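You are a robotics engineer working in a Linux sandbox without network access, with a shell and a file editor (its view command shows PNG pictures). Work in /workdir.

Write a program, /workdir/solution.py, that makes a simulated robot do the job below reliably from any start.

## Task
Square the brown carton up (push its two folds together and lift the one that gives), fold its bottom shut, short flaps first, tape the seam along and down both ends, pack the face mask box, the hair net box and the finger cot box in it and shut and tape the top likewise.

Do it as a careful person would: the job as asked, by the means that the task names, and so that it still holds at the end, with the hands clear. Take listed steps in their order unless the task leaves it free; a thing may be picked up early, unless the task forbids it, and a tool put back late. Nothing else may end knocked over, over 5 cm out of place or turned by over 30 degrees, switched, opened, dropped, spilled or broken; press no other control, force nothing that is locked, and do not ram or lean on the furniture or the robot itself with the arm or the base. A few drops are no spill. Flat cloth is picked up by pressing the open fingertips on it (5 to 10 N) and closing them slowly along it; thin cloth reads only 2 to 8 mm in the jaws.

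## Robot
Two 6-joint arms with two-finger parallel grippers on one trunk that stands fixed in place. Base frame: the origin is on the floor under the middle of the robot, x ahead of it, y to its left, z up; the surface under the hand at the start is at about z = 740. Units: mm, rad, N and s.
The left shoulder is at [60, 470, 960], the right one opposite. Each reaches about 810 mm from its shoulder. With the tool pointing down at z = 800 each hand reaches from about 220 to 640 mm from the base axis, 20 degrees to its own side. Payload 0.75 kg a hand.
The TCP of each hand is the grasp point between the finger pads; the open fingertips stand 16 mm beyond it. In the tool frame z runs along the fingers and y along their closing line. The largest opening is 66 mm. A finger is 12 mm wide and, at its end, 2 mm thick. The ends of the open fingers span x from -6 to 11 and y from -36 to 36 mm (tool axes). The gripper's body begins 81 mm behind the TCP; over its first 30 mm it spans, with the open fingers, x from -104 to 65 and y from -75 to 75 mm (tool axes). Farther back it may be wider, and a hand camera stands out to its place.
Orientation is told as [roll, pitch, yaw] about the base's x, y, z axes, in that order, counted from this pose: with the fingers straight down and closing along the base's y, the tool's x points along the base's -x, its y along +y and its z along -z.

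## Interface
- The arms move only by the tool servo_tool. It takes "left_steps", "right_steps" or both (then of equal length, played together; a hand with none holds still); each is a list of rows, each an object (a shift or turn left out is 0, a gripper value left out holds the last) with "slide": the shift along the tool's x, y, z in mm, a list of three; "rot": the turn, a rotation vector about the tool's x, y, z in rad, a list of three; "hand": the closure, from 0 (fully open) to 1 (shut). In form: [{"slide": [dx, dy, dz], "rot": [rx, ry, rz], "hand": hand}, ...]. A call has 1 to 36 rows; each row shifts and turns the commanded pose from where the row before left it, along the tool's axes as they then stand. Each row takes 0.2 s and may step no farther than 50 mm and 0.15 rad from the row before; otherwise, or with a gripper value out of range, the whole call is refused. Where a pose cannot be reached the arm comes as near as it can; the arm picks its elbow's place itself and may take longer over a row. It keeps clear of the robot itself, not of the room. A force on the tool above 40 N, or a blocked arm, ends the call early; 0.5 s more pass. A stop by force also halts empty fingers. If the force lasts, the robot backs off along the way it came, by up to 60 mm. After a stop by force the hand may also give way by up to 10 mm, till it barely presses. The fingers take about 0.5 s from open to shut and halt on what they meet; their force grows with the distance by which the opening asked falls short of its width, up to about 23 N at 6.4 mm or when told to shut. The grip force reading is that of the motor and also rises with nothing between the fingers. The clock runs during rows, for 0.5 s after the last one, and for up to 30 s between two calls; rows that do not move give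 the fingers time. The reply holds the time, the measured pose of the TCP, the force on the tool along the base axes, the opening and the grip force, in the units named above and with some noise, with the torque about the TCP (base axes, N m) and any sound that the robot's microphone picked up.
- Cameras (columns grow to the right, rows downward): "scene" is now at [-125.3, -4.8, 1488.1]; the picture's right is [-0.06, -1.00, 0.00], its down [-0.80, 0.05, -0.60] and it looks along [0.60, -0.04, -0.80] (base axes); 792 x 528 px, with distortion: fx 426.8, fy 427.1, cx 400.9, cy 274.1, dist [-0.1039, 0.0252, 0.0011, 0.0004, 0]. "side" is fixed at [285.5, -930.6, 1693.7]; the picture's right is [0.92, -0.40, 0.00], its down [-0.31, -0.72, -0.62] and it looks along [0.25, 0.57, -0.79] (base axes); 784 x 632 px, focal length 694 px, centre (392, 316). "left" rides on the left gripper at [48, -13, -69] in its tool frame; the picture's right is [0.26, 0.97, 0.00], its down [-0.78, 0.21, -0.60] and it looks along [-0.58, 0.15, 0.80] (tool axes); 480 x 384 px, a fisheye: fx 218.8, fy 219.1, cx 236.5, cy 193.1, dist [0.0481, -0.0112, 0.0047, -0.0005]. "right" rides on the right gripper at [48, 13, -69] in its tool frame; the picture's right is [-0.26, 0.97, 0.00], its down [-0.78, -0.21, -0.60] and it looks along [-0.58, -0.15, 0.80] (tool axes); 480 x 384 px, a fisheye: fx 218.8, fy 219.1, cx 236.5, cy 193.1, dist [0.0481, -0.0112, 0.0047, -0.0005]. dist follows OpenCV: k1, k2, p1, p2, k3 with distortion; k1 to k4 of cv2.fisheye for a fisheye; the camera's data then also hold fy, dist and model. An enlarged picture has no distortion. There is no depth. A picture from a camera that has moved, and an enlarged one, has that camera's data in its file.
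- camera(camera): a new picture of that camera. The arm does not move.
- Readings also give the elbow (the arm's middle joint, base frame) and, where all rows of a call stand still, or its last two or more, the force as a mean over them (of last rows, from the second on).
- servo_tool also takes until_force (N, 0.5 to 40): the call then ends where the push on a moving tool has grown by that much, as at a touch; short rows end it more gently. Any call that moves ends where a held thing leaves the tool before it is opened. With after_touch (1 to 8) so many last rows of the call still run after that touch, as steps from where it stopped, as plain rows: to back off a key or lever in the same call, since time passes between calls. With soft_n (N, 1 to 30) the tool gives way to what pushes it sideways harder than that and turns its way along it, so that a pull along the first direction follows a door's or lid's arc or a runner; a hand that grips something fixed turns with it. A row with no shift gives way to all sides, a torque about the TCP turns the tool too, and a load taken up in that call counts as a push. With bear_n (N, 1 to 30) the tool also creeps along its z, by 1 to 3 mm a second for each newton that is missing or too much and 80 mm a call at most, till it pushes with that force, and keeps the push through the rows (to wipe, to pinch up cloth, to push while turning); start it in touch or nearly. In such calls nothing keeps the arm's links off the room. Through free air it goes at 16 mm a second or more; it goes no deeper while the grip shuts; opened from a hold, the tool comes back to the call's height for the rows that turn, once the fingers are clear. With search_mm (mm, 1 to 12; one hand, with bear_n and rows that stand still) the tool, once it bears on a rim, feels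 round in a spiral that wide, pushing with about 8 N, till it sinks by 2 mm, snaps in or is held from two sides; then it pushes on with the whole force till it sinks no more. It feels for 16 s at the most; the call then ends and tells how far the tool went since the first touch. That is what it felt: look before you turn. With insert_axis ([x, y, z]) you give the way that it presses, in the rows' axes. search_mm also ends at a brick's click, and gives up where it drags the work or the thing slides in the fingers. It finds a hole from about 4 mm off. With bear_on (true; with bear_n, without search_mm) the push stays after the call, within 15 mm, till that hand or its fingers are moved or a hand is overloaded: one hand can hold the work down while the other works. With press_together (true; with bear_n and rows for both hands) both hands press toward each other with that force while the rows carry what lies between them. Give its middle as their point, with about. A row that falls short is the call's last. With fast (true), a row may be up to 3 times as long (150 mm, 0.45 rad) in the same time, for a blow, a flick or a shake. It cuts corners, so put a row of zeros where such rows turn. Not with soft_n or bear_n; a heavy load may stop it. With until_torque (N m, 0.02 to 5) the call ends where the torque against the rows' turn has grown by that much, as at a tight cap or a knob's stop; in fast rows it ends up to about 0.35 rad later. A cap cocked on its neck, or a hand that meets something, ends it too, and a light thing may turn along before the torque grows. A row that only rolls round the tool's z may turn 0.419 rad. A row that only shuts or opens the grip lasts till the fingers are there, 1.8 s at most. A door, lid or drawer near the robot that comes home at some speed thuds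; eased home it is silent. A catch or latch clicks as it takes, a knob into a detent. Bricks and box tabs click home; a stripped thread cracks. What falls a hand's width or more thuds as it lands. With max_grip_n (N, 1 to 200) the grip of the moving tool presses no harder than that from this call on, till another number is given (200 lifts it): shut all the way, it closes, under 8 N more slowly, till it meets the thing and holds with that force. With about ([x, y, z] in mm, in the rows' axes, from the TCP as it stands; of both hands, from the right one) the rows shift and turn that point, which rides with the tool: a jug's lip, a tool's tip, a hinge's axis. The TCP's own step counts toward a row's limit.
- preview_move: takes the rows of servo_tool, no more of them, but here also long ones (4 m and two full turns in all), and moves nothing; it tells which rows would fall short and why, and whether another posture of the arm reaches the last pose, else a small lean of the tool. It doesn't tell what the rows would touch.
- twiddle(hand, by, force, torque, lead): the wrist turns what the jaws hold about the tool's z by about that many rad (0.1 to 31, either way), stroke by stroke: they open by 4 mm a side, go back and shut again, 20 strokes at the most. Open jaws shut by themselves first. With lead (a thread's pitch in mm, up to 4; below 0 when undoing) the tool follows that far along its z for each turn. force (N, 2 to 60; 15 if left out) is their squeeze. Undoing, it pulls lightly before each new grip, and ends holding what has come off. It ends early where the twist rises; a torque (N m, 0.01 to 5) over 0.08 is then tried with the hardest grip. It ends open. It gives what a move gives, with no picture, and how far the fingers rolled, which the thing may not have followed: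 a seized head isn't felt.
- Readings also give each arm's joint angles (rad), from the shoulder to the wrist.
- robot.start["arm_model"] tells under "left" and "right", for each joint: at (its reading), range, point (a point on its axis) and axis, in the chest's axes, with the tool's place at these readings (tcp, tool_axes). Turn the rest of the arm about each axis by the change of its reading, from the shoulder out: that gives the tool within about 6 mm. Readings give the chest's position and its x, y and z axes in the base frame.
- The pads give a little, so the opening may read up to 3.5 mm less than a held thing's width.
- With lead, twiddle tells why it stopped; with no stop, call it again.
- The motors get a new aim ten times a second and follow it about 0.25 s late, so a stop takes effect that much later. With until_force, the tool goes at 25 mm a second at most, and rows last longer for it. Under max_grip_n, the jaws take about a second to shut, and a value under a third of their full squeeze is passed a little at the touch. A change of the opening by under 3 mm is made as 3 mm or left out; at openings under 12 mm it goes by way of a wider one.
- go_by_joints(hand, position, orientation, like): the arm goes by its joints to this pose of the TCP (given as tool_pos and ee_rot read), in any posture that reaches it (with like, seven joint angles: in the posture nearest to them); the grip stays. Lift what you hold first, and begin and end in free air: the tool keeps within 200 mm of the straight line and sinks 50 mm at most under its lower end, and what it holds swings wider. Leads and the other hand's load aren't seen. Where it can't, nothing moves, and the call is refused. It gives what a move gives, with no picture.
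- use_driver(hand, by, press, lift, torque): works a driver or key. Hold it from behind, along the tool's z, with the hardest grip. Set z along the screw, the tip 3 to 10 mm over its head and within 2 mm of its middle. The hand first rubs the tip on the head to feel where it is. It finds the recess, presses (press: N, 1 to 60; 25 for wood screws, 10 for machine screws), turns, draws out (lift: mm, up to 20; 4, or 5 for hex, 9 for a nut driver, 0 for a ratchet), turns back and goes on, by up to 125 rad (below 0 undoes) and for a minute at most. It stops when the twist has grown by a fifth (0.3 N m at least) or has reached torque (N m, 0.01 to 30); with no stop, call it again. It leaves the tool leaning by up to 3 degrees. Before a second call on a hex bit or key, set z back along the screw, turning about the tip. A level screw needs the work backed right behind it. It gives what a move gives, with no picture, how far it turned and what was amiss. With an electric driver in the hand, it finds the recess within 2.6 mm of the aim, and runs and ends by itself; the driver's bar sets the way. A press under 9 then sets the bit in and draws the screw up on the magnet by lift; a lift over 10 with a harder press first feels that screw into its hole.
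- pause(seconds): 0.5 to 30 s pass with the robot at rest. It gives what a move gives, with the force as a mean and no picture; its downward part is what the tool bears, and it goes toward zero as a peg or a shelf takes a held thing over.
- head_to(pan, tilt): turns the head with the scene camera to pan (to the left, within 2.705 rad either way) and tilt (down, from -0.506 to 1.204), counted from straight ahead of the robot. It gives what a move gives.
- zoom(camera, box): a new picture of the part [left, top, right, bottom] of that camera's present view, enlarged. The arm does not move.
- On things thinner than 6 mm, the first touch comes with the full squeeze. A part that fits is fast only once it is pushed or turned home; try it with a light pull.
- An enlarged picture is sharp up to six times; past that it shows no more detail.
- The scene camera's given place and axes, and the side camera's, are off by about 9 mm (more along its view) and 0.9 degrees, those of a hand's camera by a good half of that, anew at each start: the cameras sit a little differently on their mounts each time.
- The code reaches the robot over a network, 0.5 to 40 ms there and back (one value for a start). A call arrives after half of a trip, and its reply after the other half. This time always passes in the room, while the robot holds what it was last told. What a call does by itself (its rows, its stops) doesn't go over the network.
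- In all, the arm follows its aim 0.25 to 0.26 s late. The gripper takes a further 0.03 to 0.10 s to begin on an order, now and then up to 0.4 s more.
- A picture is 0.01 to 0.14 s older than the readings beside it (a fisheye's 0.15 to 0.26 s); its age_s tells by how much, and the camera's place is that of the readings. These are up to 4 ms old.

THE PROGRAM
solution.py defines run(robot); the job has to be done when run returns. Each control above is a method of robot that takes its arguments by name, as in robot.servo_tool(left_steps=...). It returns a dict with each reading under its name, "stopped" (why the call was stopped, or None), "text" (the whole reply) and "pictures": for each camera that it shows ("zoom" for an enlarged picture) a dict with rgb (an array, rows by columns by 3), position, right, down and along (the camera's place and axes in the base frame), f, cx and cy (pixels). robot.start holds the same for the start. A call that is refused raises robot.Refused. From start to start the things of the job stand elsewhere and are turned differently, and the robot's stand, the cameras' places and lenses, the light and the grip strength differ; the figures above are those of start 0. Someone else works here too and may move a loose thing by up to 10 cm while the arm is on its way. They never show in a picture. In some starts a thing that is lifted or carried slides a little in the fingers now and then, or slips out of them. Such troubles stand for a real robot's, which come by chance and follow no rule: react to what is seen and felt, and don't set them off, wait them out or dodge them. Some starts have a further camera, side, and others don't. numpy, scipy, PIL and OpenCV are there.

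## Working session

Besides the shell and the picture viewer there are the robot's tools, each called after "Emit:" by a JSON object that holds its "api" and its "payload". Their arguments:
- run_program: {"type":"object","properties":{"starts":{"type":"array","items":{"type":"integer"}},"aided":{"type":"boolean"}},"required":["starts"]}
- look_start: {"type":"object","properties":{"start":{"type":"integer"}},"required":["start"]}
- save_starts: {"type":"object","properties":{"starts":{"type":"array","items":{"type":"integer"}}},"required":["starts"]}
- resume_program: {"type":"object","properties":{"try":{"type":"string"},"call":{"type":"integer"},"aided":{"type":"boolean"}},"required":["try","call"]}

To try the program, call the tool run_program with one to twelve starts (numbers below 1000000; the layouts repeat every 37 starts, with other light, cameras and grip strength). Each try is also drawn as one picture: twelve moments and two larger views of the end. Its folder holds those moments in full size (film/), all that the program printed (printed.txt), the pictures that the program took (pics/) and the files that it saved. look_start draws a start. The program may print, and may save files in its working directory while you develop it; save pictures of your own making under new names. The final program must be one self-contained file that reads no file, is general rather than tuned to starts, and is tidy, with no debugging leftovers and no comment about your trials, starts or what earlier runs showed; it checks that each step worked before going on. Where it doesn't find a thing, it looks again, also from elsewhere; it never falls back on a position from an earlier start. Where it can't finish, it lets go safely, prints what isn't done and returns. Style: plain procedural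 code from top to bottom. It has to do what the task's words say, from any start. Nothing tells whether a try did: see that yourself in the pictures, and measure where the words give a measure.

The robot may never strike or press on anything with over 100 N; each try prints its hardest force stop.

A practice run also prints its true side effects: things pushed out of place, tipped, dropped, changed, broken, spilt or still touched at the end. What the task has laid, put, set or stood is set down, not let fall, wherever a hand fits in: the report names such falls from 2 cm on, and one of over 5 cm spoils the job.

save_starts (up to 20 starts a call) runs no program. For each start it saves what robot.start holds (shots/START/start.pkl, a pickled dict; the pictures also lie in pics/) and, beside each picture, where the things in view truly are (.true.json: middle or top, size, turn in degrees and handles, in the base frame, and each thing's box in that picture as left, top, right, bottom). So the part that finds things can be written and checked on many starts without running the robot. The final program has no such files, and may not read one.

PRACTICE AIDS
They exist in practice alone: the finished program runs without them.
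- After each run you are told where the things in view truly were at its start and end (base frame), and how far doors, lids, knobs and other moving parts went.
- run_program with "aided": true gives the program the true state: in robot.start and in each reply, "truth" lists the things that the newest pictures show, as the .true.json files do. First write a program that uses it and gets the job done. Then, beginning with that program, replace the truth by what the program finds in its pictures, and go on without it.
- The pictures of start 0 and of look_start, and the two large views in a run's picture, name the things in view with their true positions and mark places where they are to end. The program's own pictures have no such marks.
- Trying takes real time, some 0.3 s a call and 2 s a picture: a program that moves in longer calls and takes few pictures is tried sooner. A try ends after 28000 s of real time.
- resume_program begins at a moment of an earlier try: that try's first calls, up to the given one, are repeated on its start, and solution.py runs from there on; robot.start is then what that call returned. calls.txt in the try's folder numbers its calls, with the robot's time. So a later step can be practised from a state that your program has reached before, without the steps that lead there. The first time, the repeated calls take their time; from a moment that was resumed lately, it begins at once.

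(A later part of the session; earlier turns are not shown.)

Emit:
{"api": "run_program", "payload": {"starts": [3,12,10,5,17,19,21,35,20,8,31,26], "aided": true}}

```text
start 3: the program did not end by itself; ended at 246 s after 122 calls; force stops 0; side effects: none; picture: runs/085_start3/film.png
truly, at the start (base frame, mm): brown carton middle [261.0, -124.0, 742.0], turned -85.0 degrees; face mask box middle [300.0, 184.0, 765.0], turned 109.0 degrees; brown carton inside top [216.0, -128.0, 828.0], turned -85.0 degrees; hair net box middle [384.0, 213.0, 763.0], turned 109.0 degrees; finger cot box middle [465.0, 241.0, 761.0], turned 109.0 degrees; brown carton left top flap middle [347.0, -82.0, 749.0], turned to 0.0 degrees (shut 90.0, open 0.0); brown carton front top flap middle [354.0, -117.0, 742.0], turned to 0.0 degrees (shut 90.0, open 0.0); brown carton left wall middle [258.0, -89.0, 749.0], turned to 2.0 degrees (shut 90.0, open 0.0); brown carton back top flap middle [368.0, -286.0, 752.0], turned to 0.0 degrees (shut 90.0, open 0.0); brown carton back wall middle [274.0, -294.0, 752.0], turned to 178.0 degrees (shut 90.0, open 0.0); brown carton left bottom flap middle [168.0, -97.0, 749.0], turned to 0.0 degrees (shut 90.0, open 0.0); brown carton front bottom flap middle [167.0, -132.0, 742.0], turned to 0.0 degrees (shut 90.0, open 0.0); brown carton back bottom flap middle [180.0, -301.0, 752.0], turned to 0.0 degrees (shut 90.0, open 0.0); order tray middle [384.0, 213.0, 745.0], turned 109.0 degrees; red tape gun middle [320.0, -487.0, 769.0], turned 25.0 degrees
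truly, at the end (base frame, mm): brown carton middle [471.0, -51.0, 742.0], turned -84.0 degrees; face mask box middle [300.0, 184.0, 765.0], turned 109.0 degrees; brown carton inside top [426.0, -56.0, 828.0], turned -84.0 degrees; hair net box middle [384.0, 213.0, 763.0], turned 109.0 degrees; finger cot box middle [465.0, 241.0, 761.0], turned 109.0 degrees; red tape gun middle [320.0, -487.0, 769.0], turned 25.0 degrees; carton leaflet middle [723.0, -592.0, 873.0], turned -104.0 degrees
truly, parts that move: brown carton left top flap turns from 90 (shut) to 0 (open) degrees: 0 at the start, 0 to 0 on the way, 0 at the end; brown carton front top flap turns from 90 (shut) to 0 (open) degrees: 0 at the start, 0 to 0 on the way, 0 at the end; brown carton left wall turns from 90 (shut) to 0 (open) degrees: 2 at the start, 2 to 2 on the way, 2 at the end; brown carton back top flap turns from 90 (shut) to 0 (open) degrees: 0 at the start, 0 to 0 on the way, 0 at the end; brown carton back wall turns from 90 (shut) to 0 (open) degrees: 178 at the start, 178 to 178 on the way, 178 at the end; brown carton left bottom flap turns from 90 (shut) to 0 (open) degrees: 0 at the start, 0 to 0 on the way, 0 at the end; brown carton front bottom flap turns from 90 (shut) to 0 (open) degrees: 0 at the start, 0 to 0 on the way, 0 at the end; brown carton back bottom flap turns from 90 (shut) to 0 (open) degrees: 0 at the start, 0 to 0 on the way, 0 at the end

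start 12: the program ran to its end; ended at 108 s after 57 calls; force stops 0; side effects: none; picture: runs/085_start12/film.png
truly, at the start (base frame, mm): face mask box middle [462.0, 65.0, 765.0], turned 110.0 degrees; brown carton inside top [506.0, -188.0, 828.0], turned -103.0 degrees; hair net box middle [544.0, 95.0, 763.0], turned 110.0 degrees; finger cot box middle [625.0, 125.0, 761.0], turned 110.0 degrees; brown carton front bottom flap middle [458.0, -177.0, 742.0], turned to 0.0 degrees (shut 90.0, open 0.0); brown carton left bottom flap middle [469.0, -144.0, 749.0], turned to 0.0 degrees (shut 90.0, open 0.0); brown carton back bottom flap middle [421.0, -343.0, 752.0], turned to 0.0 degrees (shut 90.0, open 0.0); brown carton right bottom flap middle [417.0, -378.0, 745.0], turned to -0.0 degrees (shut 90.0, open 0.0); brown carton left wall middle [557.0, -163.0, 749.0], turned to 2.0 degrees (shut 90.0, open 0.0); brown carton back wall middle [512.0, -363.0, 752.0], turned to 178.0 degrees (shut 90.0, open 0.0); brown carton right wall middle [505.0, -398.0, 745.0], turned to 2.0 degrees (shut 90.0, open 0.0); brown carton left top flap middle [645.0, -183.0, 749.0], turned to 0.0 degrees (shut 90.0, open 0.0); brown carton front top flap middle [641.0, -218.0, 742.0], turned to 0.0 degrees (shut 90.0, open 0.0); brown carton back top flap middle [604.0, -384.0, 752.0], turned to 0.0 degrees (shut 90.0, open 0.0); order tray middle [544.0, 95.0, 745.0], turned 110.0 degrees
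truly, at the end (base frame, mm): face mask box middle [462.0, 65.0, 765.0], turned 110.0 degrees; brown carton inside top [506.0, -188.0, 828.0], turned -103.0 degrees; hair net box middle [544.0, 95.0, 763.0], turned 110.0 degrees; finger cot box middle [625.0, 125.0, 761.0], turned 110.0 degrees; brown carton left wall middle [557.0, -163.0, 749.0], turned to 2.0 degrees (shut 90.0, open 0.0); brown carton front bottom flap middle [458.0, -177.0, 742.0], turned to 0.0 degrees (shut 90.0, open 0.0); brown carton left bottom flap middle [469.0, -144.0, 749.0], turned to 0.0 degrees (shut 90.0, open 0.0); brown carton back wall middle [512.0, -363.0, 752.0], turned to 178.0 degrees (shut 90.0, open 0.0); brown carton front top flap middle [641.0, -218.0, 742.0], turned to 0.0 degrees (shut 90.0, open 0.0); brown carton left top flap middle [645.0, -183.0, 749.0], turned to 0.0 degrees (shut 90.0, open 0.0); brown carton back bottom flap middle [421.0, -343.0, 752.0], turned to 0.0 degrees (shut 90.0, open 0.0); brown carton back top flap middle [604.0, -384.0, 752.0], turned to 0.0 degrees (shut 90.0, open 0.0); brown carton right wall middle [505.0, -398.0, 745.0], turned to 2.0 degrees (shut 90.0, open 0.0); brown carton right bottom flap middle [417.0, -378.0, 745.0], turned to -0.0 degrees (shut 90.0, open 0.0); red tape gun middle [530.0, -577.0, 769.0], turned 26.0 degrees; order tray middle [544.0, 95.0, 745.0], turned 110.0 degrees
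truly, parts that move: brown carton front bottom flap turns from 90 (shut) to 0 (open) degrees: 0 at the start, 0 to 0 on the way, 0 at the end; brown carton left bottom flap turns from 90 (shut) to 0 (open) degrees: 0 at the start, 0 to 0 on the way, 0 at the end; brown carton back bottom flap turns from 90 (shut) to 0 (open) degrees: 0 at the start, 0 to 0 on the way, 0 at the end; brown carton right bottom flap turns from 90 (shut) to 0 (open) degrees: -0 at the start, -0 to -0 on the way, -0 at the end; brown carton left wall turns from 90 (shut) to 0 (open) degrees: 2 at the start, 2 to 2 on the way, 2 at the end; brown carton back wall turns from 90 (shut) to 0 (open) degrees: 178 at the start, 178 to 178 on the way, 178 at the end; brown carton right wall turns from 90 (shut) to 0 (open) degrees: 2 at the start, 2 to 2 on the way, 2 at the end; brown carton left top flap turns from 90 (shut) to 0 (open) degrees: 0 at the start, 0 to 0 on the way, 0 at the end
FAILED 57 the finger cot box cannot be seen

start 10: the program ran to its end; ended at 1643 s after 856 calls; force stops 0; side effects: none; picture: runs/085_start10/film.png
truly, at the start (base frame, mm): brown carton middle [424.0, -278.0, 742.0], turned -39.0 degrees; face mask box middle [378.0, 15.0, 765.0], turned 95.0 degrees; brown carton inside top [396.0, -313.0, 828.0], turned -39.0 degrees; hair net box middle [465.0, 22.0, 763.0], turned 95.0 degrees; finger cot box middle [551.0, 29.0, 761.0], turned 95.0 degrees; brown carton back bottom flap middle [496.0, -459.0, 752.0], turned to 0.0 degrees (shut 90.0, open 0.0); brown carton front bottom flap middle [364.0, -351.0, 742.0], turned to 0.0 degrees (shut 90.0, open 0.0); brown carton left bottom flap middle [340.0, -326.0, 749.0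], turned to 0.0 degrees (shut 90.0, open 0.0); brown carton back wall middle [555.0, -386.0, 752.0], turned to 178.0 degrees (shut 90.0, open 0.0); red tape gun middle [448.0, -650.0, 769.0], turned 9.0 degrees; brown carton left wall middle [397.0, -256.0, 749.0], turned to 2.0 degrees (shut 90.0, open 0.0); brown carton back top flap middle [615.0, -314.0, 752.0], turned to 0.0 degrees (shut 90.0, open 0.0); brown carton front top flap middle [483.0, -206.0, 742.0], turned to 0.0 degrees (shut 90.0, open 0.0); brown carton left top flap middle [454.0, -187.0, 749.0], turned to 0.0 degrees (shut 90.0, open 0.0)
truly, at the end (base frame, mm): brown carton middle [443.0, -208.0, 792.0], turned -71.0 degrees; face mask box middle [348.0, -193.0, 768.0], turned 108.0 degrees; brown carton inside top [361.0, -236.0, 748.0], turned -71.0 degrees; hair net box middle [348.0, -193.0, 808.0], turned 108.0 degrees; finger cot box middle [384.0, -299.0, 764.0], turned -70.0 degrees; brown carton right wall middle [402.0, -355.0, 792.0], turned to 87.7 degrees (shut 90.0, open 0.0); brown carton left wall middle [322.0, -124.0, 792.0], turned to 87.7 degrees (shut 90.0, open 0.0); brown carton right top flap middle [386.0, -314.0, 839.0], turned to 90.0 degrees (shut 90.0, open 0.0); brown carton left top flap middle [338.0, -165.0, 839.0], turned to 90.0 degrees (shut 90.0, open 0.0); brown carton right bottom flap middle [386.0, -314.0, 745.0], turned to 89.7 degrees (shut 90.0, open 0.0); red tape gun middle [434.0, -656.0, 769.0], turned 9.0 degrees; brown carton left bottom flap middle [338.0, -165.0, 745.0], turned to 89.7 degrees (shut 90.0, open 0.0); brown carton back top flap middle [322.0, -257.0, 843.0], turned to 90.1 degrees (shut 90.0, open 0.0); brown carton front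 top flap middle [402.0, -222.0, 843.0], turned to 90.3 degrees (shut 90.0, open 0.0); order tray middle [466.0, 26.0, 745.0], turned 93.0 degrees; brown carton back wall middle [281.0, -271.0, 792.0], turned to 92.3 degrees (shut 90.0, open 0.0)
truly, parts that move: brown carton back bottom flap turns from 90 (shut) to 0 (open) degrees: 0 at the start, -1.9 to 90.3 on the way, 90 at the end; brown carton front bottom flap turns from 90 (shut) to 0 (open) degrees: 0 at the start, -1.5 to 90.3 on the way, 90 at the end; brown carton left bottom flap turns from 90 (shut) to 0 (open) degrees: 0 at the start, 0 to 96.5 on the way, 89.7 at the end; brown carton back wall turns from 90 (shut) to 0 (open) degrees: 178 at the start, 63.2 to 178 on the way, 92.3 at the end; brown carton left wall turns from 90 (shut) to 0 (open) degrees: 2 at the start, 2 to 116.8 on the way, 87.7 at the end; brown carton back top flap turns from 90 (shut) to 0 (open) degrees: 0 at the start, -0.7 to 90.3 on the way, 90.1 at the end; brown carton front top flap turns from 90 (shut) to 0 (open) degrees: 0 at the start, -0.7 to 90.3 on the way, 90.3 at the end; brown carton left top flap turns from 90 (shut) to 0 (open) degrees: 0 at the start, 0 to 93.3 on the way, 90 at the end
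once more, because the tape does not lie along the seam and down both ends
once more, because the tape does not lie along the seam and down both ends
FAILED 856 the tape does not lie along the seam and down both ends

start 5: the program ran to its end; ended at 1316 s after 676 calls; force stops 0; side effects: none; picture: runs/085_start5/film.png
truly, at the start (base frame, mm): face mask box middle [392.0, 54.0, 765.0], turned 93.0 degrees; brown carton inside top [469.0, -238.0, 828.0], turned -108.0 degrees; hair net box middle [480.0, 58.0, 763.0], turned 93.0 degrees; finger cot box middle [566.0, 62.0, 761.0], turned 93.0 degrees; brown carton back bottom flap middle [369.0, -384.0, 752.0], turned to 0.0 degrees (shut 90.0, open 0.0); brown carton front bottom flap middle [422.0, -223.0, 742.0], turned to 0.0 degrees (shut 90.0, open 0.0); brown carton left bottom flap middle [436.0, -191.0, 749.0], turned to 0.0 degrees (shut 90.0, open 0.0); brown carton right bottom flap middle [362.0, -419.0, 745.0], turned to -0.0 degrees (shut 90.0, open 0.0); brown carton back wall middle [459.0, -413.0, 752.0], turned to 178.0 degrees (shut 90.0, open 0.0); brown carton left wall middle [522.0, -218.0, 749.0], turned to 2.0 degrees (shut 90.0, open 0.0); brown carton back top flap middle [548.0, -442.0, 752.0], turned to 0.0 degrees (shut 90.0, open 0.0); brown carton front top flap middle [600.0, -281.0, 742.0], turned to 0.0 degrees (shut 90.0, open 0.0); order tray middle [480.0, 58.0, 745.0], turned 93.0 degrees; brown carton left top flap middle [607.0, -246.0, 749.0], turned to 0.0 degrees (shut 90.0, open 0.0)
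truly, at the end (base frame, mm): brown carton middle [450.0, -181.0, 792.0], turned -67.0 degrees; face mask box middle [356.0, -167.0, 768.0], turned 113.0 degrees; brown carton inside top [369.0, -214.0, 748.0], turned -67.0 degrees; hair net box middle [356.0, -168.0, 808.0], turned 113.0 degrees; finger cot box middle [402.0, -278.0, 764.0], turned -67.0 degrees; red tape gun middle [435.0, -696.0, 769.0], turned 0.0 degrees; brown carton right top flap middle [399.0, -291.0, 839.0], turned to 89.9 degrees (shut 90.0, open 0.0); brown carton right wall middle [417.0, -330.0, 792.0], turned to 87.7 degrees (shut 90.0, open 0.0); brown carton back top flap middle [332.0, -237.0, 843.0], turned to 90.2 degrees (shut 90.0, open 0.0); brown carton back wall middle [292.0, -254.0, 792.0], turned to 92.3 degrees (shut 90.0, open 0.0); brown carton front top flap middle [410.0, -198.0, 843.0], turned to 90.2 degrees (shut 90.0, open 0.0)
truly, parts that move: brown carton back bottom flap turns from 90 (shut) to 0 (open) degrees: 0 at the start, -1.6 to 90.3 on the way, 90 at the end; brown carton front bottom flap turns from 90 (shut) to 0 (open) degrees: 0 at the start, -1.5 to 90.3 on the way, 90 at the end; brown carton left bottom flap turns from 90 (shut) to 0 (open) degrees: 0 at the start, 0 to 99.6 on the way, 89.7 at the end; brown carton right bottom flap turns from 90 (shut) to 0 (open) degrees: -0 at the start, -0 to 115.4 on the way, 89.7 at the end; brown carton back wall turns from 90 (shut) to 0 (open) degrees: 178 at the start, 64.1 to 178 on the way, 92.3 at the end; brown carton left wall turns from 90 (shut) to 0 (open) degrees: 2 at the start, 2 to 115.9 on the way, 87.7 at the end; brown carton back top flap turns from 90 (shut) to 0 (open) degrees: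 0 at the start, -1.5 to 90.3 on the way, 90.2 at the end; brown carton front top flap turns from 90 (shut) to 0 (open) degrees: 0 at the start, -2.3 to 90.3 on the way, 90.2 at the end
done

start 17: the program did not end by itself; ended at 203 s after 106 calls; force stops 0; side effects: none; picture: runs/085_start17/film.png
truly, at the start (base frame, mm): brown carton middle [389.0, -265.0, 742.0], turned -75.0 degrees; face mask box middle [463.0, -45.0, 765.0], turned -177.0 degrees; brown carton inside top [346.0, -277.0, 828.0], turned -75.0 degrees; hair net box middle [458.0, 43.0, 763.0], turned -177.0 degrees; finger cot box middle [453.0, 129.0, 761.0], turned -177.0 degrees; order tray middle [458.0, 43.0, 745.0], turned -177.0 degrees; brown carton front bottom flap middle [298.0, -290.0, 742.0], turned to 0.0 degrees (shut 90.0, open 0.0); brown carton back bottom flap middle [343.0, -454.0, 752.0], turned to 0.0 degrees (shut 90.0, open 0.0); brown carton left bottom flap middle [293.0, -255.0, 749.0], turned to 0.0 degrees (shut 90.0, open 0.0); brown carton back wall middle [434.0, -429.0, 752.0], turned to 178.0 degrees (shut 90.0, open 0.0); brown carton left wall middle [379.0, -231.0, 749.0], turned to 2.0 degrees (shut 90.0, open 0.0); brown carton front top flap middle [479.0, -240.0, 742.0], turned to 0.0 degrees (shut 90.0, open 0.0); brown carton back top flap middle [524.0, -404.0, 752.0], turned to 0.0 degrees (shut 90.0, open 0.0); brown carton left top flap middle [466.0, -207.0, 749.0], turned to 0.0 degrees (shut 90.0, open 0.0); red tape gun middle [418.0, -667.0, 769.0], turned 20.0 degrees
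truly, at the end (base frame, mm): brown carton middle [340.0, -225.0, 742.0], turned -86.0 degrees; face mask box middle [464.0, -41.0, 765.0], turned -177.0 degrees; brown carton inside top [296.0, -228.0, 828.0], turned -86.0 degrees; hair net box middle [459.0, 47.0, 763.0], turned -177.0 degrees; finger cot box middle [454.0, 133.0, 761.0], turned -177.0 degrees; red tape gun middle [418.0, -667.0, 769.0], turned 20.0 degrees; brown carton back wall middle [351.0, -395.0, 752.0], turned to 178.0 degrees (shut 90.0, open 0.0); brown carton back bottom flap middle [258.0, -401.0, 752.0], turned to 0.0 degrees (shut 90.0, open 0.0); brown carton back top flap middle [445.0, -388.0, 752.0], turned to 0.0 degrees (shut 90.0, open 0.0)
truly, parts that move: brown carton front bottom flap turns from 90 (shut) to 0 (open) degrees: 0 at the start, 0 to 0 on the way, 0 at the end; brown carton back bottom flap turns from 90 (shut) to 0 (open) degrees: 0 at the start, 0 to 0 on the way, 0 at the end; brown carton left bottom flap turns from 90 (shut) to 0 (open) degrees: 0 at the start, 0 to 0 on the way, 0 at the end; brown carton back wall turns from 90 (shut) to 0 (open) degrees: 178 at the start, 178 to 178 on the way, 178 at the end; brown carton left wall turns from 90 (shut) to 0 (open) degrees: 2 at the start, 2 to 2 on the way, 2 at the end; brown carton front top flap turns from 90 (shut) to 0 (open) degrees: 0 at the start, 0 to 0.5 on the way, 0.5 at the end; brown carton back top flap turns from 90 (shut) to 0 (open) degrees: 0 at the start, 0 to 0 on the way, 0 at the end; brown carton left top flap turns from 90 (shut) to 0 (open) degrees: 0 at the start, -0.2 to 0 on the way, -0.2 at the end

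start 19: the program ran to its end; ended at 1030 s after 548 calls; force stops 0; side effects: carton back bottom is still touched; tape gun is still touched; picture: runs/085_start19/film.png
truly, at the start (base frame, mm): face mask box middle [640.0, 147.0, 765.0], turned -57.0 degrees; brown carton inside top [446.0, -188.0, 828.0], turned -99.0 degrees; hair net box middle [566.0, 99.0, 763.0], turned -57.0 degrees; finger cot box middle [494.0, 53.0, 761.0], turned -57.0 degrees; brown carton back bottom flap middle [369.0, -348.0, 752.0], turned to 0.0 degrees (shut 90.0, open 0.0); brown carton front bottom flap middle [397.0, -180.0, 742.0], turned to 0.0 degrees (shut 90.0, open 0.0); brown carton left bottom flap middle [407.0, -146.0, 749.0], turned to 0.0 degrees (shut 90.0, open 0.0); brown carton right bottom flap middle [367.0, -383.0, 745.0], turned to -0.0 degrees (shut 90.0, open 0.0); brown carton back wall middle [462.0, -363.0, 752.0], turned to 178.0 degrees (shut 90.0, open 0.0); brown carton left wall middle [495.0, -161.0, 749.0], turned to 2.0 degrees (shut 90.0, open 0.0); brown carton right wall middle [456.0, -398.0, 745.0], turned to 2.0 degrees (shut 90.0, open 0.0); order tray middle [566.0, 99.0, 745.0], turned -57.0 degrees; brown carton back top flap middle [554.0, -379.0, 752.0], turned to 0.0 degrees (shut 90.0, open 0.0); brown carton front top flap middle [582.0, -211.0, 742.0], turned to 0.0 degrees (shut 90.0, open 0.0); brown carton left top flap middle [584.0, -176.0, 749.0], turned to 0.0 degrees (shut 90.0, open 0.0); brown carton right top flap middle [545.0, -413.0, 745.0], turned to -0.0 degrees (shut 90.0, open 0.0)
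truly, at the end (base frame, mm): brown carton middle [243.0, -190.0, 871.0], turned -82.0 degrees; face mask box middle [640.0, 147.0, 765.0], turned -57.0 degrees; brown carton inside top [327.0, -177.0, 918.0], turned -82.0 degrees; hair net box middle [566.0, 99.0, 763.0], turned -57.0 degrees; finger cot box middle [494.0, 53.0, 761.0], turned -57.0 degrees; brown carton left bottom flap middle [315.0, -103.0, 921.0], turned to 89.8 degrees (shut 90.0, open 0.0); brown carton left wall middle [312.0, -60.0, 874.0], turned to 87.7 degrees (shut 90.0, open 0.0); brown carton back bottom flap middle [371.0, -177.0, 926.0], turned to 90.0 degrees (shut 90.0, open 0.0); brown carton back wall middle [416.0, -171.0, 876.0], turned to 92.3 degrees (shut 90.0, open 0.0); red tape gun middle [396.0, -474.0, 929.0], turned 111.0 degrees; brown carton front bottom flap middle [284.0, -184.0, 924.0], turned to 89.5 degrees (shut 90.0, open 0.0); brown carton left top flap middle [314.0, -60.0, 784.0], turned to 1.4 degrees (shut 90.0, open 0.0); brown carton right bottom flap middle [341.0, -258.0, 921.0], turned to 89.8 degrees (shut 90.0, open 0.0); brown carton back top flap middle [414.0, -171.0, 783.0], turned to 5.5 degrees (shut 90.0, open 0.0); brown carton right wall middle [347.0, -301.0, 874.0], turned to 87.7 degrees (shut 90.0, open 0.0); brown carton front top flap middle [247.0, -189.0, 778.0], turned to 1.3 degrees (shut 90.0, open 0.0)
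truly, parts that move: brown carton back bottom flap turns from 90 (shut) to 0 (open) degrees: 0 at the start, -1.1 to 90.3 on the way, 90 at the end; brown carton front bottom flap turns from 90 (shut) to 0 (open) degrees: 0 at the start, -1.3 to 90.3 on the way, 89.5 at the end; brown carton left bottom flap turns from 90 (shut) to 0 (open) degrees: 0 at the start, 0 to 99.7 on the way, 89.8 at the end; brown carton right bottom flap turns from 90 (shut) to 0 (open) degrees: -0 at the start, -0 to 118 on the way, 89.8 at the end; brown carton back wall turns from 90 (shut) to 0 (open) degrees: 178 at the start, 63.3 to 178 on the way, 92.3 at the end; brown carton left wall turns from 90 (shut) to 0 (open) degrees: 2 at the start, 2 to 116.7 on the way, 87.7 at the end; brown carton right wall turns from 90 (shut) to 0 (open) degrees: 2 at the start, 2 to 116.7 on the way, 87.7 at the end; brown carton back top flap turns from 90 (shut) to 0 (open) degrees: 0 at the start, -3.1 to 6.1 on the way, 5.5 at the end
once more, because the tape does not stick
once more, because the tape does not stick
FAILED 548 the tape does not stick

start 21: the program ran to its end; ended at 1280 s after 690 calls; force stops 0; side effects: none; picture: runs/085_start21/film.png
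truly, at the start (base frame, mm): face mask box middle [477.0, 184.0, 765.0], turned 86.0 degrees; brown carton inside top [410.0, -53.0, 828.0], turned -97.0 degrees; hair net box middle [564.0, 178.0, 763.0], turned 86.0 degrees; finger cot box middle [650.0, 173.0, 761.0], turned 86.0 degrees; brown carton left bottom flap middle [369.0, -12.0, 749.0], turned to 0.0 degrees (shut 90.0, open 0.0); brown carton front bottom flap middle [361.0, -46.0, 742.0], turned to 0.0 degrees (shut 90.0, open 0.0); brown carton left wall middle [458.0, -23.0, 749.0], turned to 2.0 degrees (shut 90.0, open 0.0); brown carton back bottom flap middle [339.0, -215.0, 752.0], turned to 0.0 degrees (shut 90.0, open 0.0); order tray middle [564.0, 178.0, 745.0], turned 86.0 degrees; brown carton right bottom flap middle [339.0, -250.0, 745.0], turned to -0.0 degrees (shut 90.0, open 0.0); brown carton back wall middle [432.0, -227.0, 752.0], turned to 178.0 degrees (shut 90.0, open 0.0); brown carton left top flap middle [547.0, -35.0, 749.0], turned to 0.0 degrees (shut 90.0, open 0.0); brown carton right wall middle [428.0, -262.0, 745.0], turned to 2.0 degrees (shut 90.0, open 0.0); brown carton front top flap middle [547.0, -70.0, 742.0], turned to 0.0 degrees (shut 90.0, open 0.0); brown carton back top flap middle [525.0, -239.0, 752.0], turned to 0.0 degrees (shut 90.0, open 0.0); brown carton right top flap middle [517.0, -273.0, 745.0], turned to -0.0 degrees (shut 90.0, open 0.0)
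truly, at the end (base frame, mm): brown carton middle [455.0, -166.0, 792.0], turned -67.0 degrees; face mask box middle [355.0, -144.0, 768.0], turned -72.0 degrees; brown carton inside top [375.0, -200.0, 748.0], turned -67.0 degrees; hair net box middle [358.0, -149.0, 808.0], turned 110.0 degrees; finger cot box middle [410.0, -255.0, 764.0], turned -69.0 degrees; red tape gun middle [423.0, -573.0, 769.0], turned -3.0 degrees; brown carton right top flap middle [406.0, -271.0, 839.0], turned to 90.0 degrees (shut 90.0, open 0.0); brown carton right wall middle [422.0, -311.0, 792.0], turned to 90.6 degrees (shut 90.0, open 0.0); brown carton back top flap middle [334.0, -215.0, 843.0], turned to 90.2 degrees (shut 90.0, open 0.0); brown carton back wall middle [294.0, -232.0, 792.0], turned to 89.4 degrees (shut 90.0, open 0.0); brown carton right bottom flap middle [406.0, -271.0, 745.0], turned to 89.7 degrees (shut 90.0, open 0.0); brown carton front top flap middle [415.0, -183.0, 843.0], turned to 90.2 degrees (shut 90.0, open 0.0)
truly, parts that move: brown carton left bottom flap turns from 90 (shut) to 0 (open) degrees: 0 at the start, 0 to 100.6 on the way, 89.7 at the end; brown carton front bottom flap turns from 90 (shut) to 0 (open) degrees: 0 at the start, -1.5 to 90.3 on the way, 90 at the end; brown carton left wall turns from 90 (shut) to 0 (open) degrees: 2 at the start, 2 to 116.1 on the way, 90.6 at the end; brown carton back bottom flap turns from 90 (shut) to 0 (open) degrees: 0 at the start, -1.3 to 90.3 on the way, 90 at the end; brown carton right bottom flap turns from 90 (shut) to 0 (open) degrees: -0 at the start, -0 to 112.8 on the way, 89.7 at the end; brown carton back wall turns from 90 (shut) to 0 (open) degrees: 178 at the start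, 63.9 to 178 on the way, 89.4 at the end; brown carton left top flap turns from 90 (shut) to 0 (open) degrees: 0 at the start, 0 to 90 on the way, 90 at the end; brown carton right wall turns from 90 (shut) to 0 (open) degrees: 2 at the start, 2 to 116.1 on the way, 90.6 at the end
once more, because a move was stopped: stopped in row 6 (left hand): the held thing left the tool; the commanded pose is now the measured one
done

start 35: the program ran to its end; ended at 1345 s after 779 calls; force stops 0; side effects: none; picture: runs/085_start35/film.png
truly, at the start (base frame, mm): brown carton middle [331.0, -70.0, 742.0], turned -72.0 degrees; face mask box middle [287.0, 335.0, 765.0], turned 1.0 degrees; brown carton inside top [288.0, -83.0, 828.0], turned -72.0 degrees; hair net box middle [288.0, 247.0, 763.0], turned 1.0 degrees; finger cot box middle [289.0, 161.0, 761.0], turned 1.0 degrees; order tray middle [288.0, 247.0, 745.0], turned 1.0 degrees; brown carton left bottom flap middle [234.0, -63.0, 749.0], turned to 0.0 degrees (shut 90.0, open 0.0); brown carton left wall middle [320.0, -36.0, 749.0], turned to 2.0 degrees (shut 90.0, open 0.0); brown carton front bottom flap middle [241.0, -98.0, 742.0], turned to 0.0 degrees (shut 90.0, open 0.0); brown carton left top flap middle [406.0, -9.0, 749.0], turned to 0.0 degrees (shut 90.0, open 0.0); brown carton front top flap middle [420.0, -41.0, 742.0], turned to 0.0 degrees (shut 90.0, open 0.0); brown carton back bottom flap middle [293.0, -260.0, 752.0], turned to 0.0 degrees (shut 90.0, open 0.0); brown carton back wall middle [382.0, -232.0, 752.0], turned to 178.0 degrees (shut 90.0, open 0.0); brown carton back top flap middle [472.0, -203.0, 752.0], turned to 0.0 degrees (shut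 90.0, open 0.0)
truly, at the end (base frame, mm): brown carton middle [438.0, -163.0, 792.0], turned -69.0 degrees; face mask box middle [340.0, -147.0, 768.0], turned 111.0 degrees; brown carton inside top [358.0, -194.0, 748.0], turned -69.0 degrees; hair net box middle [342.0, -148.0, 808.0], turned 110.0 degrees; finger cot box middle [380.0, -254.0, 764.0], turned -69.0 degrees; red tape gun middle [369.0, -423.0, 769.0], turned -12.0 degrees; brown carton right top flap middle [386.0, -271.0, 839.0], turned to 90.0 degrees (shut 90.0, open 0.0); brown carton right wall middle [403.0, -311.0, 792.0], turned to 87.7 degrees (shut 90.0, open 0.0); brown carton back top flap middle [319.0, -216.0, 843.0], turned to 90.1 degrees (shut 90.0, open 0.0); brown carton back wall middle [279.0, -232.0, 792.0], turned to 92.3 degrees (shut 90.0, open 0.0)
truly, parts that move: brown carton left bottom flap turns from 90 (shut) to 0 (open) degrees: 0 at the start, 0 to 98.9 on the way, 89.7 at the end; brown carton left wall turns from 90 (shut) to 0 (open) degrees: 2 at the start, 2 to 116.1 on the way, 87.7 at the end; brown carton front bottom flap turns from 90 (shut) to 0 (open) degrees: 0 at the start, -1.5 to 90.3 on the way, 90 at the end; brown carton left top flap turns from 90 (shut) to 0 (open) degrees: 0 at the start, 0 to 97 on the way, 90 at the end; brown carton front top flap turns from 90 (shut) to 0 (open) degrees: 0 at the start, -1.2 to 90.3 on the way, 90.2 at the end; brown carton back bottom flap turns from 90 (shut) to 0 (open) degrees: 0 at the start, -1.5 to 90.3 on the way, 90 at the end; brown carton back wall turns from 90 (shut) to 0 (open) degrees: 178 at the start, 63.8 to 178 on the way, 92.3 at the end; brown carton back top flap turns from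 90 (shut) to 0 (open) degrees: 0 at the start, -0.7 to 90.3 on the way, 90.1 at the end
once more, because the tape does not lie along the seam and down both ends
done

start 20: the program ran to its end; ended at 1287 s after 673 calls; force stops 0; side effects: none; picture: runs/085_start20/film.png
truly, at the start (base frame, mm): brown carton middle [353.0, -135.0, 742.0], turned -90.0 degrees; face mask box middle [383.0, 160.0, 765.0], turned 96.0 degrees; brown carton inside top [308.0, -135.0, 828.0], turned -90.0 degrees; hair net box middle [471.0, 169.0, 763.0], turned 96.0 degrees; finger cot box middle [557.0, 178.0, 761.0], turned 96.0 degrees; brown carton back wall middle [353.0, -305.0, 752.0], turned to 178.0 degrees (shut 90.0, open 0.0); brown carton left wall middle [353.0, -100.0, 749.0], turned to 2.0 degrees (shut 90.0, open 0.0); brown carton back top flap middle [447.0, -305.0, 752.0], turned to 0.0 degrees (shut 90.0, open 0.0); brown carton back bottom flap middle [259.0, -305.0, 752.0], turned to 0.0 degrees (shut 90.0, open 0.0); brown carton front top flap middle [447.0, -135.0, 742.0], turned to 0.0 degrees (shut 90.0, open 0.0); brown carton front bottom flap middle [259.0, -135.0, 742.0], turned to 0.0 degrees (shut 90.0, open 0.0); brown carton left top flap middle [443.0, -100.0, 749.0], turned to 0.0 degrees (shut 90.0, open 0.0); brown carton left bottom flap middle [263.0, -100.0, 749.0], turned to 0.0 degrees (shut 90.0, open 0.0); order tray middle [471.0, 169.0, 745.0], turned 96.0 degrees; red tape gun middle [373.0, -550.0, 769.0], turned 0.0 degrees
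truly, at the end (base frame, mm): brown carton middle [448.0, -167.0, 792.0], turned -69.0 degrees; face mask box middle [350.0, -149.0, 768.0], turned -69.0 degrees; brown carton inside top [367.0, -198.0, 748.0], turned -69.0 degrees; hair net box middle [352.0, -150.0, 808.0], turned 110.0 degrees; finger cot box middle [390.0, -256.0, 764.0], turned -71.0 degrees; red tape gun middle [359.0, -550.0, 769.0], turned -1.0 degrees; brown carton right top flap middle [395.0, -276.0, 839.0], turned to 90.0 degrees (shut 90.0, open 0.0); brown carton right wall middle [412.0, -315.0, 792.0], turned to 87.7 degrees (shut 90.0, open 0.0); brown carton back top flap middle [329.0, -220.0, 843.0], turned to 90.2 degrees (shut 90.0, open 0.0); brown carton back wall middle [288.0, -235.0, 792.0], turned to 92.3 degrees (shut 90.0, open 0.0); brown carton front top flap middle [408.0, -183.0, 843.0], turned to 90.2 degrees (shut 90.0, open 0.0)
truly, parts that move: brown carton back wall turns from 90 (shut) to 0 (open) degrees: 178 at the start, 64.2 to 178 on the way, 92.3 at the end; brown carton left wall turns from 90 (shut) to 0 (open) degrees: 2 at the start, 2 to 115.8 on the way, 87.7 at the end; brown carton back top flap turns from 90 (shut) to 0 (open) degrees: 0 at the start, -0.9 to 90.3 on the way, 90.2 at the end; brown carton back bottom flap turns from 90 (shut) to 0 (open) degrees: 0 at the start, -2.3 to 90.3 on the way, 90 at the end; brown carton front top flap turns from 90 (shut) to 0 (open) degrees: 0 at the start, -2.2 to 90.3 on the way, 90.2 at the end; brown carton front bottom flap turns from 90 (shut) to 0 (open) degrees: 0 at the start, -1.5 to 90.3 on the way, 90 at the end; brown carton left top flap turns from 90 (shut) to 0 (open) degrees: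 0 at the start, 0 to 96.8 on the way, 90 at the end; brown carton left bottom flap turns from 90 (shut) to 0 (open) degrees: 0 at the start, 0 to 99.5 on the way, 89.7 at the end
done

start 8: the program ran to its end; ended at 1549 s after 824 calls; force stops 0; side effects: none; picture: runs/085_start8/film.png
truly, at the start (base frame, mm): face mask box middle [572.0, 128.0, 765.0], turned -93.0 degrees; brown carton inside top [373.0, -103.0, 828.0], turned -96.0 degrees; hair net box middle [484.0, 133.0, 763.0], turned -93.0 degrees; finger cot box middle [398.0, 138.0, 761.0], turned -93.0 degrees; brown carton back wall middle [401.0, -276.0, 752.0], turned to 178.0 degrees (shut 90.0, open 0.0); brown carton back bottom flap middle [308.0, -267.0, 752.0], turned to 0.0 degrees (shut 90.0, open 0.0); brown carton back top flap middle [495.0, -285.0, 752.0], turned to 0.0 degrees (shut 90.0, open 0.0); brown carton left wall middle [421.0, -72.0, 749.0], turned to 2.0 degrees (shut 90.0, open 0.0); brown carton front bottom flap middle [324.0, -98.0, 742.0], turned to 0.0 degrees (shut 90.0, open 0.0); brown carton front top flap middle [511.0, -116.0, 742.0], turned to 0.0 degrees (shut 90.0, open 0.0); brown carton left bottom flap middle [331.0, -64.0, 749.0], turned to 0.0 degrees (shut 90.0, open 0.0); brown carton left top flap middle [510.0, -81.0, 749.0], turned to 0.0 degrees (shut 90.0, open 0.0); order tray middle [484.0, 133.0, 745.0], turned -93.0 degrees; red tape gun middle [437.0, -490.0, 769.0], turned 0.0 degrees
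truly, at the end (base frame, mm): brown carton middle [449.0, -156.0, 792.0], turned -64.0 degrees; face mask box middle [360.0, -144.0, 768.0], turned -63.0 degrees; brown carton inside top [371.0, -194.0, 748.0], turned -64.0 degrees; hair net box middle [360.0, -144.0, 808.0], turned -63.0 degrees; finger cot box middle [410.0, -248.0, 764.0], turned 116.0 degrees; red tape gun middle [428.0, -496.0, 769.0], turned -1.0 degrees; brown carton right top flap middle [406.0, -268.0, 839.0], turned to 90.0 degrees (shut 90.0, open 0.0); brown carton right wall middle [426.0, -306.0, 792.0], turned to 87.7 degrees (shut 90.0, open 0.0); brown carton back top flap middle [335.0, -219.0, 843.0], turned to 90.2 degrees (shut 90.0, open 0.0); brown carton back wall middle [296.0, -238.0, 792.0], turned to 92.3 degrees (shut 90.0, open 0.0)
truly, parts that move: brown carton back wall turns from 90 (shut) to 0 (open) degrees: 178 at the start, 62.7 to 178 on the way, 92.3 at the end; brown carton back bottom flap turns from 90 (shut) to 0 (open) degrees: 0 at the start, -1.4 to 90.3 on the way, 90 at the end; brown carton back top flap turns from 90 (shut) to 0 (open) degrees: 0 at the start, -1.6 to 90.3 on the way, 90.2 at the end; brown carton left wall turns from 90 (shut) to 0 (open) degrees: 2 at the start, 2 to 117.3 on the way, 87.7 at the end; brown carton front bottom flap turns from 90 (shut) to 0 (open) degrees: 0 at the start, -1.5 to 90.3 on the way, 90 at the end; brown carton front top flap turns from 90 (shut) to 0 (open) degrees: 0 at the start, -2.8 to 90.3 on the way, 90.2 at the end; brown carton left bottom flap turns from 90 (shut) to 0 (open) degrees: 0 at the start, 0 to 102.3 on the way, 89.7 at the end; brown carton left top flap turns from 90 (shut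) to 0 (open) degrees: 0 at the start, 0 to 97.1 on the way, 90 at the end
once more, because a move was stopped: stopped in row 3 (right hand): the held thing left the tool; the commanded pose is now the measured one
once more, because the tape does not stick
done

start 31: the program ran to its end; ended at 1371 s after 703 calls; force stops 0; side effects: none; picture: runs/085_start31/film.png
truly, at the start (base frame, mm): face mask box middle [520.0, 105.0, 765.0], turned -76.0 degrees; brown carton inside top [361.0, -202.0, 828.0], turned -116.0 degrees; hair net box middle [435.0, 84.0, 763.0], turned -76.0 degrees; finger cot box middle [351.0, 64.0, 761.0], turned -76.0 degrees; brown carton left wall middle [416.0, -190.0, 749.0], turned to 2.0 degrees (shut 90.0, open 0.0); brown carton left bottom flap middle [336.0, -150.0, 749.0], turned to 0.0 degrees (shut 90.0, open 0.0); brown carton front bottom flap middle [316.0, -180.0, 742.0], turned to 0.0 degrees (shut 90.0, open 0.0); brown carton left top flap middle [497.0, -230.0, 749.0], turned to 0.0 degrees (shut 90.0, open 0.0); brown carton front top flap middle [484.0, -264.0, 742.0], turned to 0.0 degrees (shut 90.0, open 0.0); brown carton back wall middle [325.0, -374.0, 752.0], turned to 178.0 degrees (shut 90.0, open 0.0); brown carton back bottom flap middle [241.0, -332.0, 752.0], turned to 0.0 degrees (shut 90.0, open 0.0); brown carton right wall middle [309.0, -405.0, 745.0], turned to 2.0 degrees (shut 90.0, open 0.0); brown carton right bottom flap middle [229.0, -365.0, 745.0], turned to -0.0 degrees (shut 90.0, open 0.0); brown carton back top flap middle [409.0, -416.0, 752.0], turned to 0.0 degrees (shut 90.0, open 0.0); brown carton right top flap middle [390.0, -445.0,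 745.0], turned to -0.0 degrees (shut 90.0, open 0.0); order tray middle [435.0, 84.0, 745.0], turned -76.0 degrees
truly, at the end (base frame, mm): brown carton middle [446.0, -183.0, 792.0], turned -67.0 degrees; face mask box middle [348.0, -169.0, 768.0], turned -68.0 degrees; brown carton inside top [366.0, -217.0, 748.0], turned -67.0 degrees; hair net box middle [348.0, -171.0, 808.0], turned -67.0 degrees; finger cot box middle [393.0, -279.0, 764.0], turned 113.0 degrees; red tape gun middle [370.0, -629.0, 769.0], turned 13.0 degrees; brown carton right top flap middle [396.0, -293.0, 839.0], turned to 89.9 degrees (shut 90.0, open 0.0); brown carton right wall middle [414.0, -332.0, 792.0], turned to 87.7 degrees (shut 90.0, open 0.0); brown carton back top flap middle [328.0, -240.0, 843.0], turned to 90.2 degrees (shut 90.0, open 0.0); brown carton back wall middle [289.0, -257.0, 792.0], turned to 92.3 degrees (shut 90.0, open 0.0); brown carton right bottom flap middle [396.0, -293.0, 745.0], turned to 89.7 degrees (shut 90.0, open 0.0); brown carton front top flap middle [406.0, -200.0, 843.0], turned to 90.2 degrees (shut 90.0, open 0.0)
truly, parts that move: brown carton left wall turns from 90 (shut) to 0 (open) degrees: 2 at the start, 2 to 115.4 on the way, 87.7 at the end; brown carton left bottom flap turns from 90 (shut) to 0 (open) degrees: 0 at the start, 0 to 100.9 on the way, 89.7 at the end; brown carton front bottom flap turns from 90 (shut) to 0 (open) degrees: 0 at the start, -1.8 to 90.3 on the way, 90 at the end; brown carton left top flap turns from 90 (shut) to 0 (open) degrees: 0 at the start, 0 to 94.9 on the way, 89.9 at the end; brown carton front top flap turns from 90 (shut) to 0 (open) degrees: 0 at the start, -0.3 to 90.3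 on the way, 90.2 at the end; brown carton back wall turns from 90 (shut) to 0 (open) degrees: 178 at the start, 64.6 to 178 on the way, 92.3 at the end; brown carton back bottom flap turns from 90 (shut) to 0 (open) degrees: 0 at the start, -1.7 to 90.3 on the way, 90 at the end; brown carton right wall turns from 90 (shut) to 0 (open) degrees: 2 at the start, 2 to 115.4 on the way, 87.7 at the end
done

start 26: the program ran to its end; ended at 1401 s after 743 calls; force stops 1, the hardest at 40 N; side effects: none; picture: runs/085_start26/film.png
truly, at the start (base frame, mm): brown carton middle [410.0, -136.0, 742.0], turned -72.0 degrees; face mask box middle [426.0, 102.0, 765.0], turned 94.0 degrees; brown carton inside top [367.0, -150.0, 828.0], turned -72.0 degrees; hair net box middle [513.0, 108.0, 763.0], turned 94.0 degrees; finger cot box middle [599.0, 115.0, 761.0], turned 94.0 degrees; brown carton front bottom flap middle [320.0, -165.0, 742.0], turned to 0.0 degrees (shut 90.0, open 0.0); brown carton left bottom flap middle [313.0, -130.0, 749.0], turned to 0.0 degrees (shut 90.0, open 0.0); brown carton back bottom flap middle [371.0, -327.0, 752.0], turned to 0.0 degrees (shut 90.0, open 0.0); brown carton left wall middle [399.0, -103.0, 749.0], turned to 2.0 degrees (shut 90.0, open 0.0); brown carton back wall middle [461.0, -298.0, 752.0], turned to 178.0 degrees (shut 90.0, open 0.0); order tray middle [513.0, 108.0, 745.0], turned 94.0 degrees; brown carton left top flap middle [485.0, -76.0, 749.0], turned to 0.0 degrees (shut 90.0, open 0.0); brown carton front top flap middle [499.0, -108.0, 742.0], turned to 0.0 degrees (shut 90.0, open 0.0); brown carton back top flap middle [550.0, -270.0, 752.0], turned to 0.0 degrees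 (shut 90.0, open 0.0); red tape gun middle [395.0, -500.0, 769.0], turned -11.0 degrees
truly, at the end (base frame, mm): brown carton middle [443.0, -159.0, 792.0], turned -67.0 degrees; face mask box middle [338.0, -144.0, 768.0], turned -68.0 degrees; brown carton inside top [363.0, -194.0, 748.0], turned -67.0 degrees; hair net box middle [342.0, -138.0, 808.0], turned 109.0 degrees; finger cot box middle [397.0, -243.0, 764.0], turned -70.0 degrees; red tape gun middle [385.0, -494.0, 769.0], turned -13.0 degrees; brown carton right top flap middle [394.0, -263.0, 839.0], turned to 90.0 degrees (shut 90.0, open 0.0); brown carton right wall middle [410.0, -303.0, 792.0], turned to 91.6 degrees (shut 90.0, open 0.0); brown carton back top flap middle [321.0, -207.0, 843.0], turned to 90.0 degrees (shut 90.0, open 0.0); brown carton back wall middle [281.0, -224.0, 792.0], turned to 88.4 degrees (shut 90.0, open 0.0)
truly, parts that move: brown carton front bottom flap turns from 90 (shut) to 0 (open) degrees: 0 at the start, -1.5 to 90.3 on the way, 90 at the end; brown carton left bottom flap turns from 90 (shut) to 0 (open) degrees: 0 at the start, 0 to 104.7 on the way, 89.7 at the end; brown carton back bottom flap turns from 90 (shut) to 0 (open) degrees: 0 at the start, -2.4 to 90.3 on the way, 90 at the end; brown carton left wall turns from 90 (shut) to 0 (open) degrees: 2 at the start, 2 to 117.6 on the way, 91.6 at the end; brown carton back wall turns from 90 (shut) to 0 (open) degrees: 178 at the start, 62.4 to 178 on the way, 88.4 at the end; brown carton left top flap turns from 90 (shut) to 0 (open) degrees: 0 at the start, 0 to 90 on the way, 90 at the end; brown carton front top flap turns from 90 (shut) to 0 (open) degrees: 0 at the start, -1.3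 to 90.3 on the way, 90.3 at the end; brown carton back top flap turns from 90 (shut) to 0 (open) degrees: 0 at the start, -0.6 to 90.3 on the way, 90 at the end
once more, because a move was stopped: stopped in row 14 (right hand): the force on the tool passed its limit at 40 N (the readings are from after the stop); the commanded pose is now the measured one
done
```

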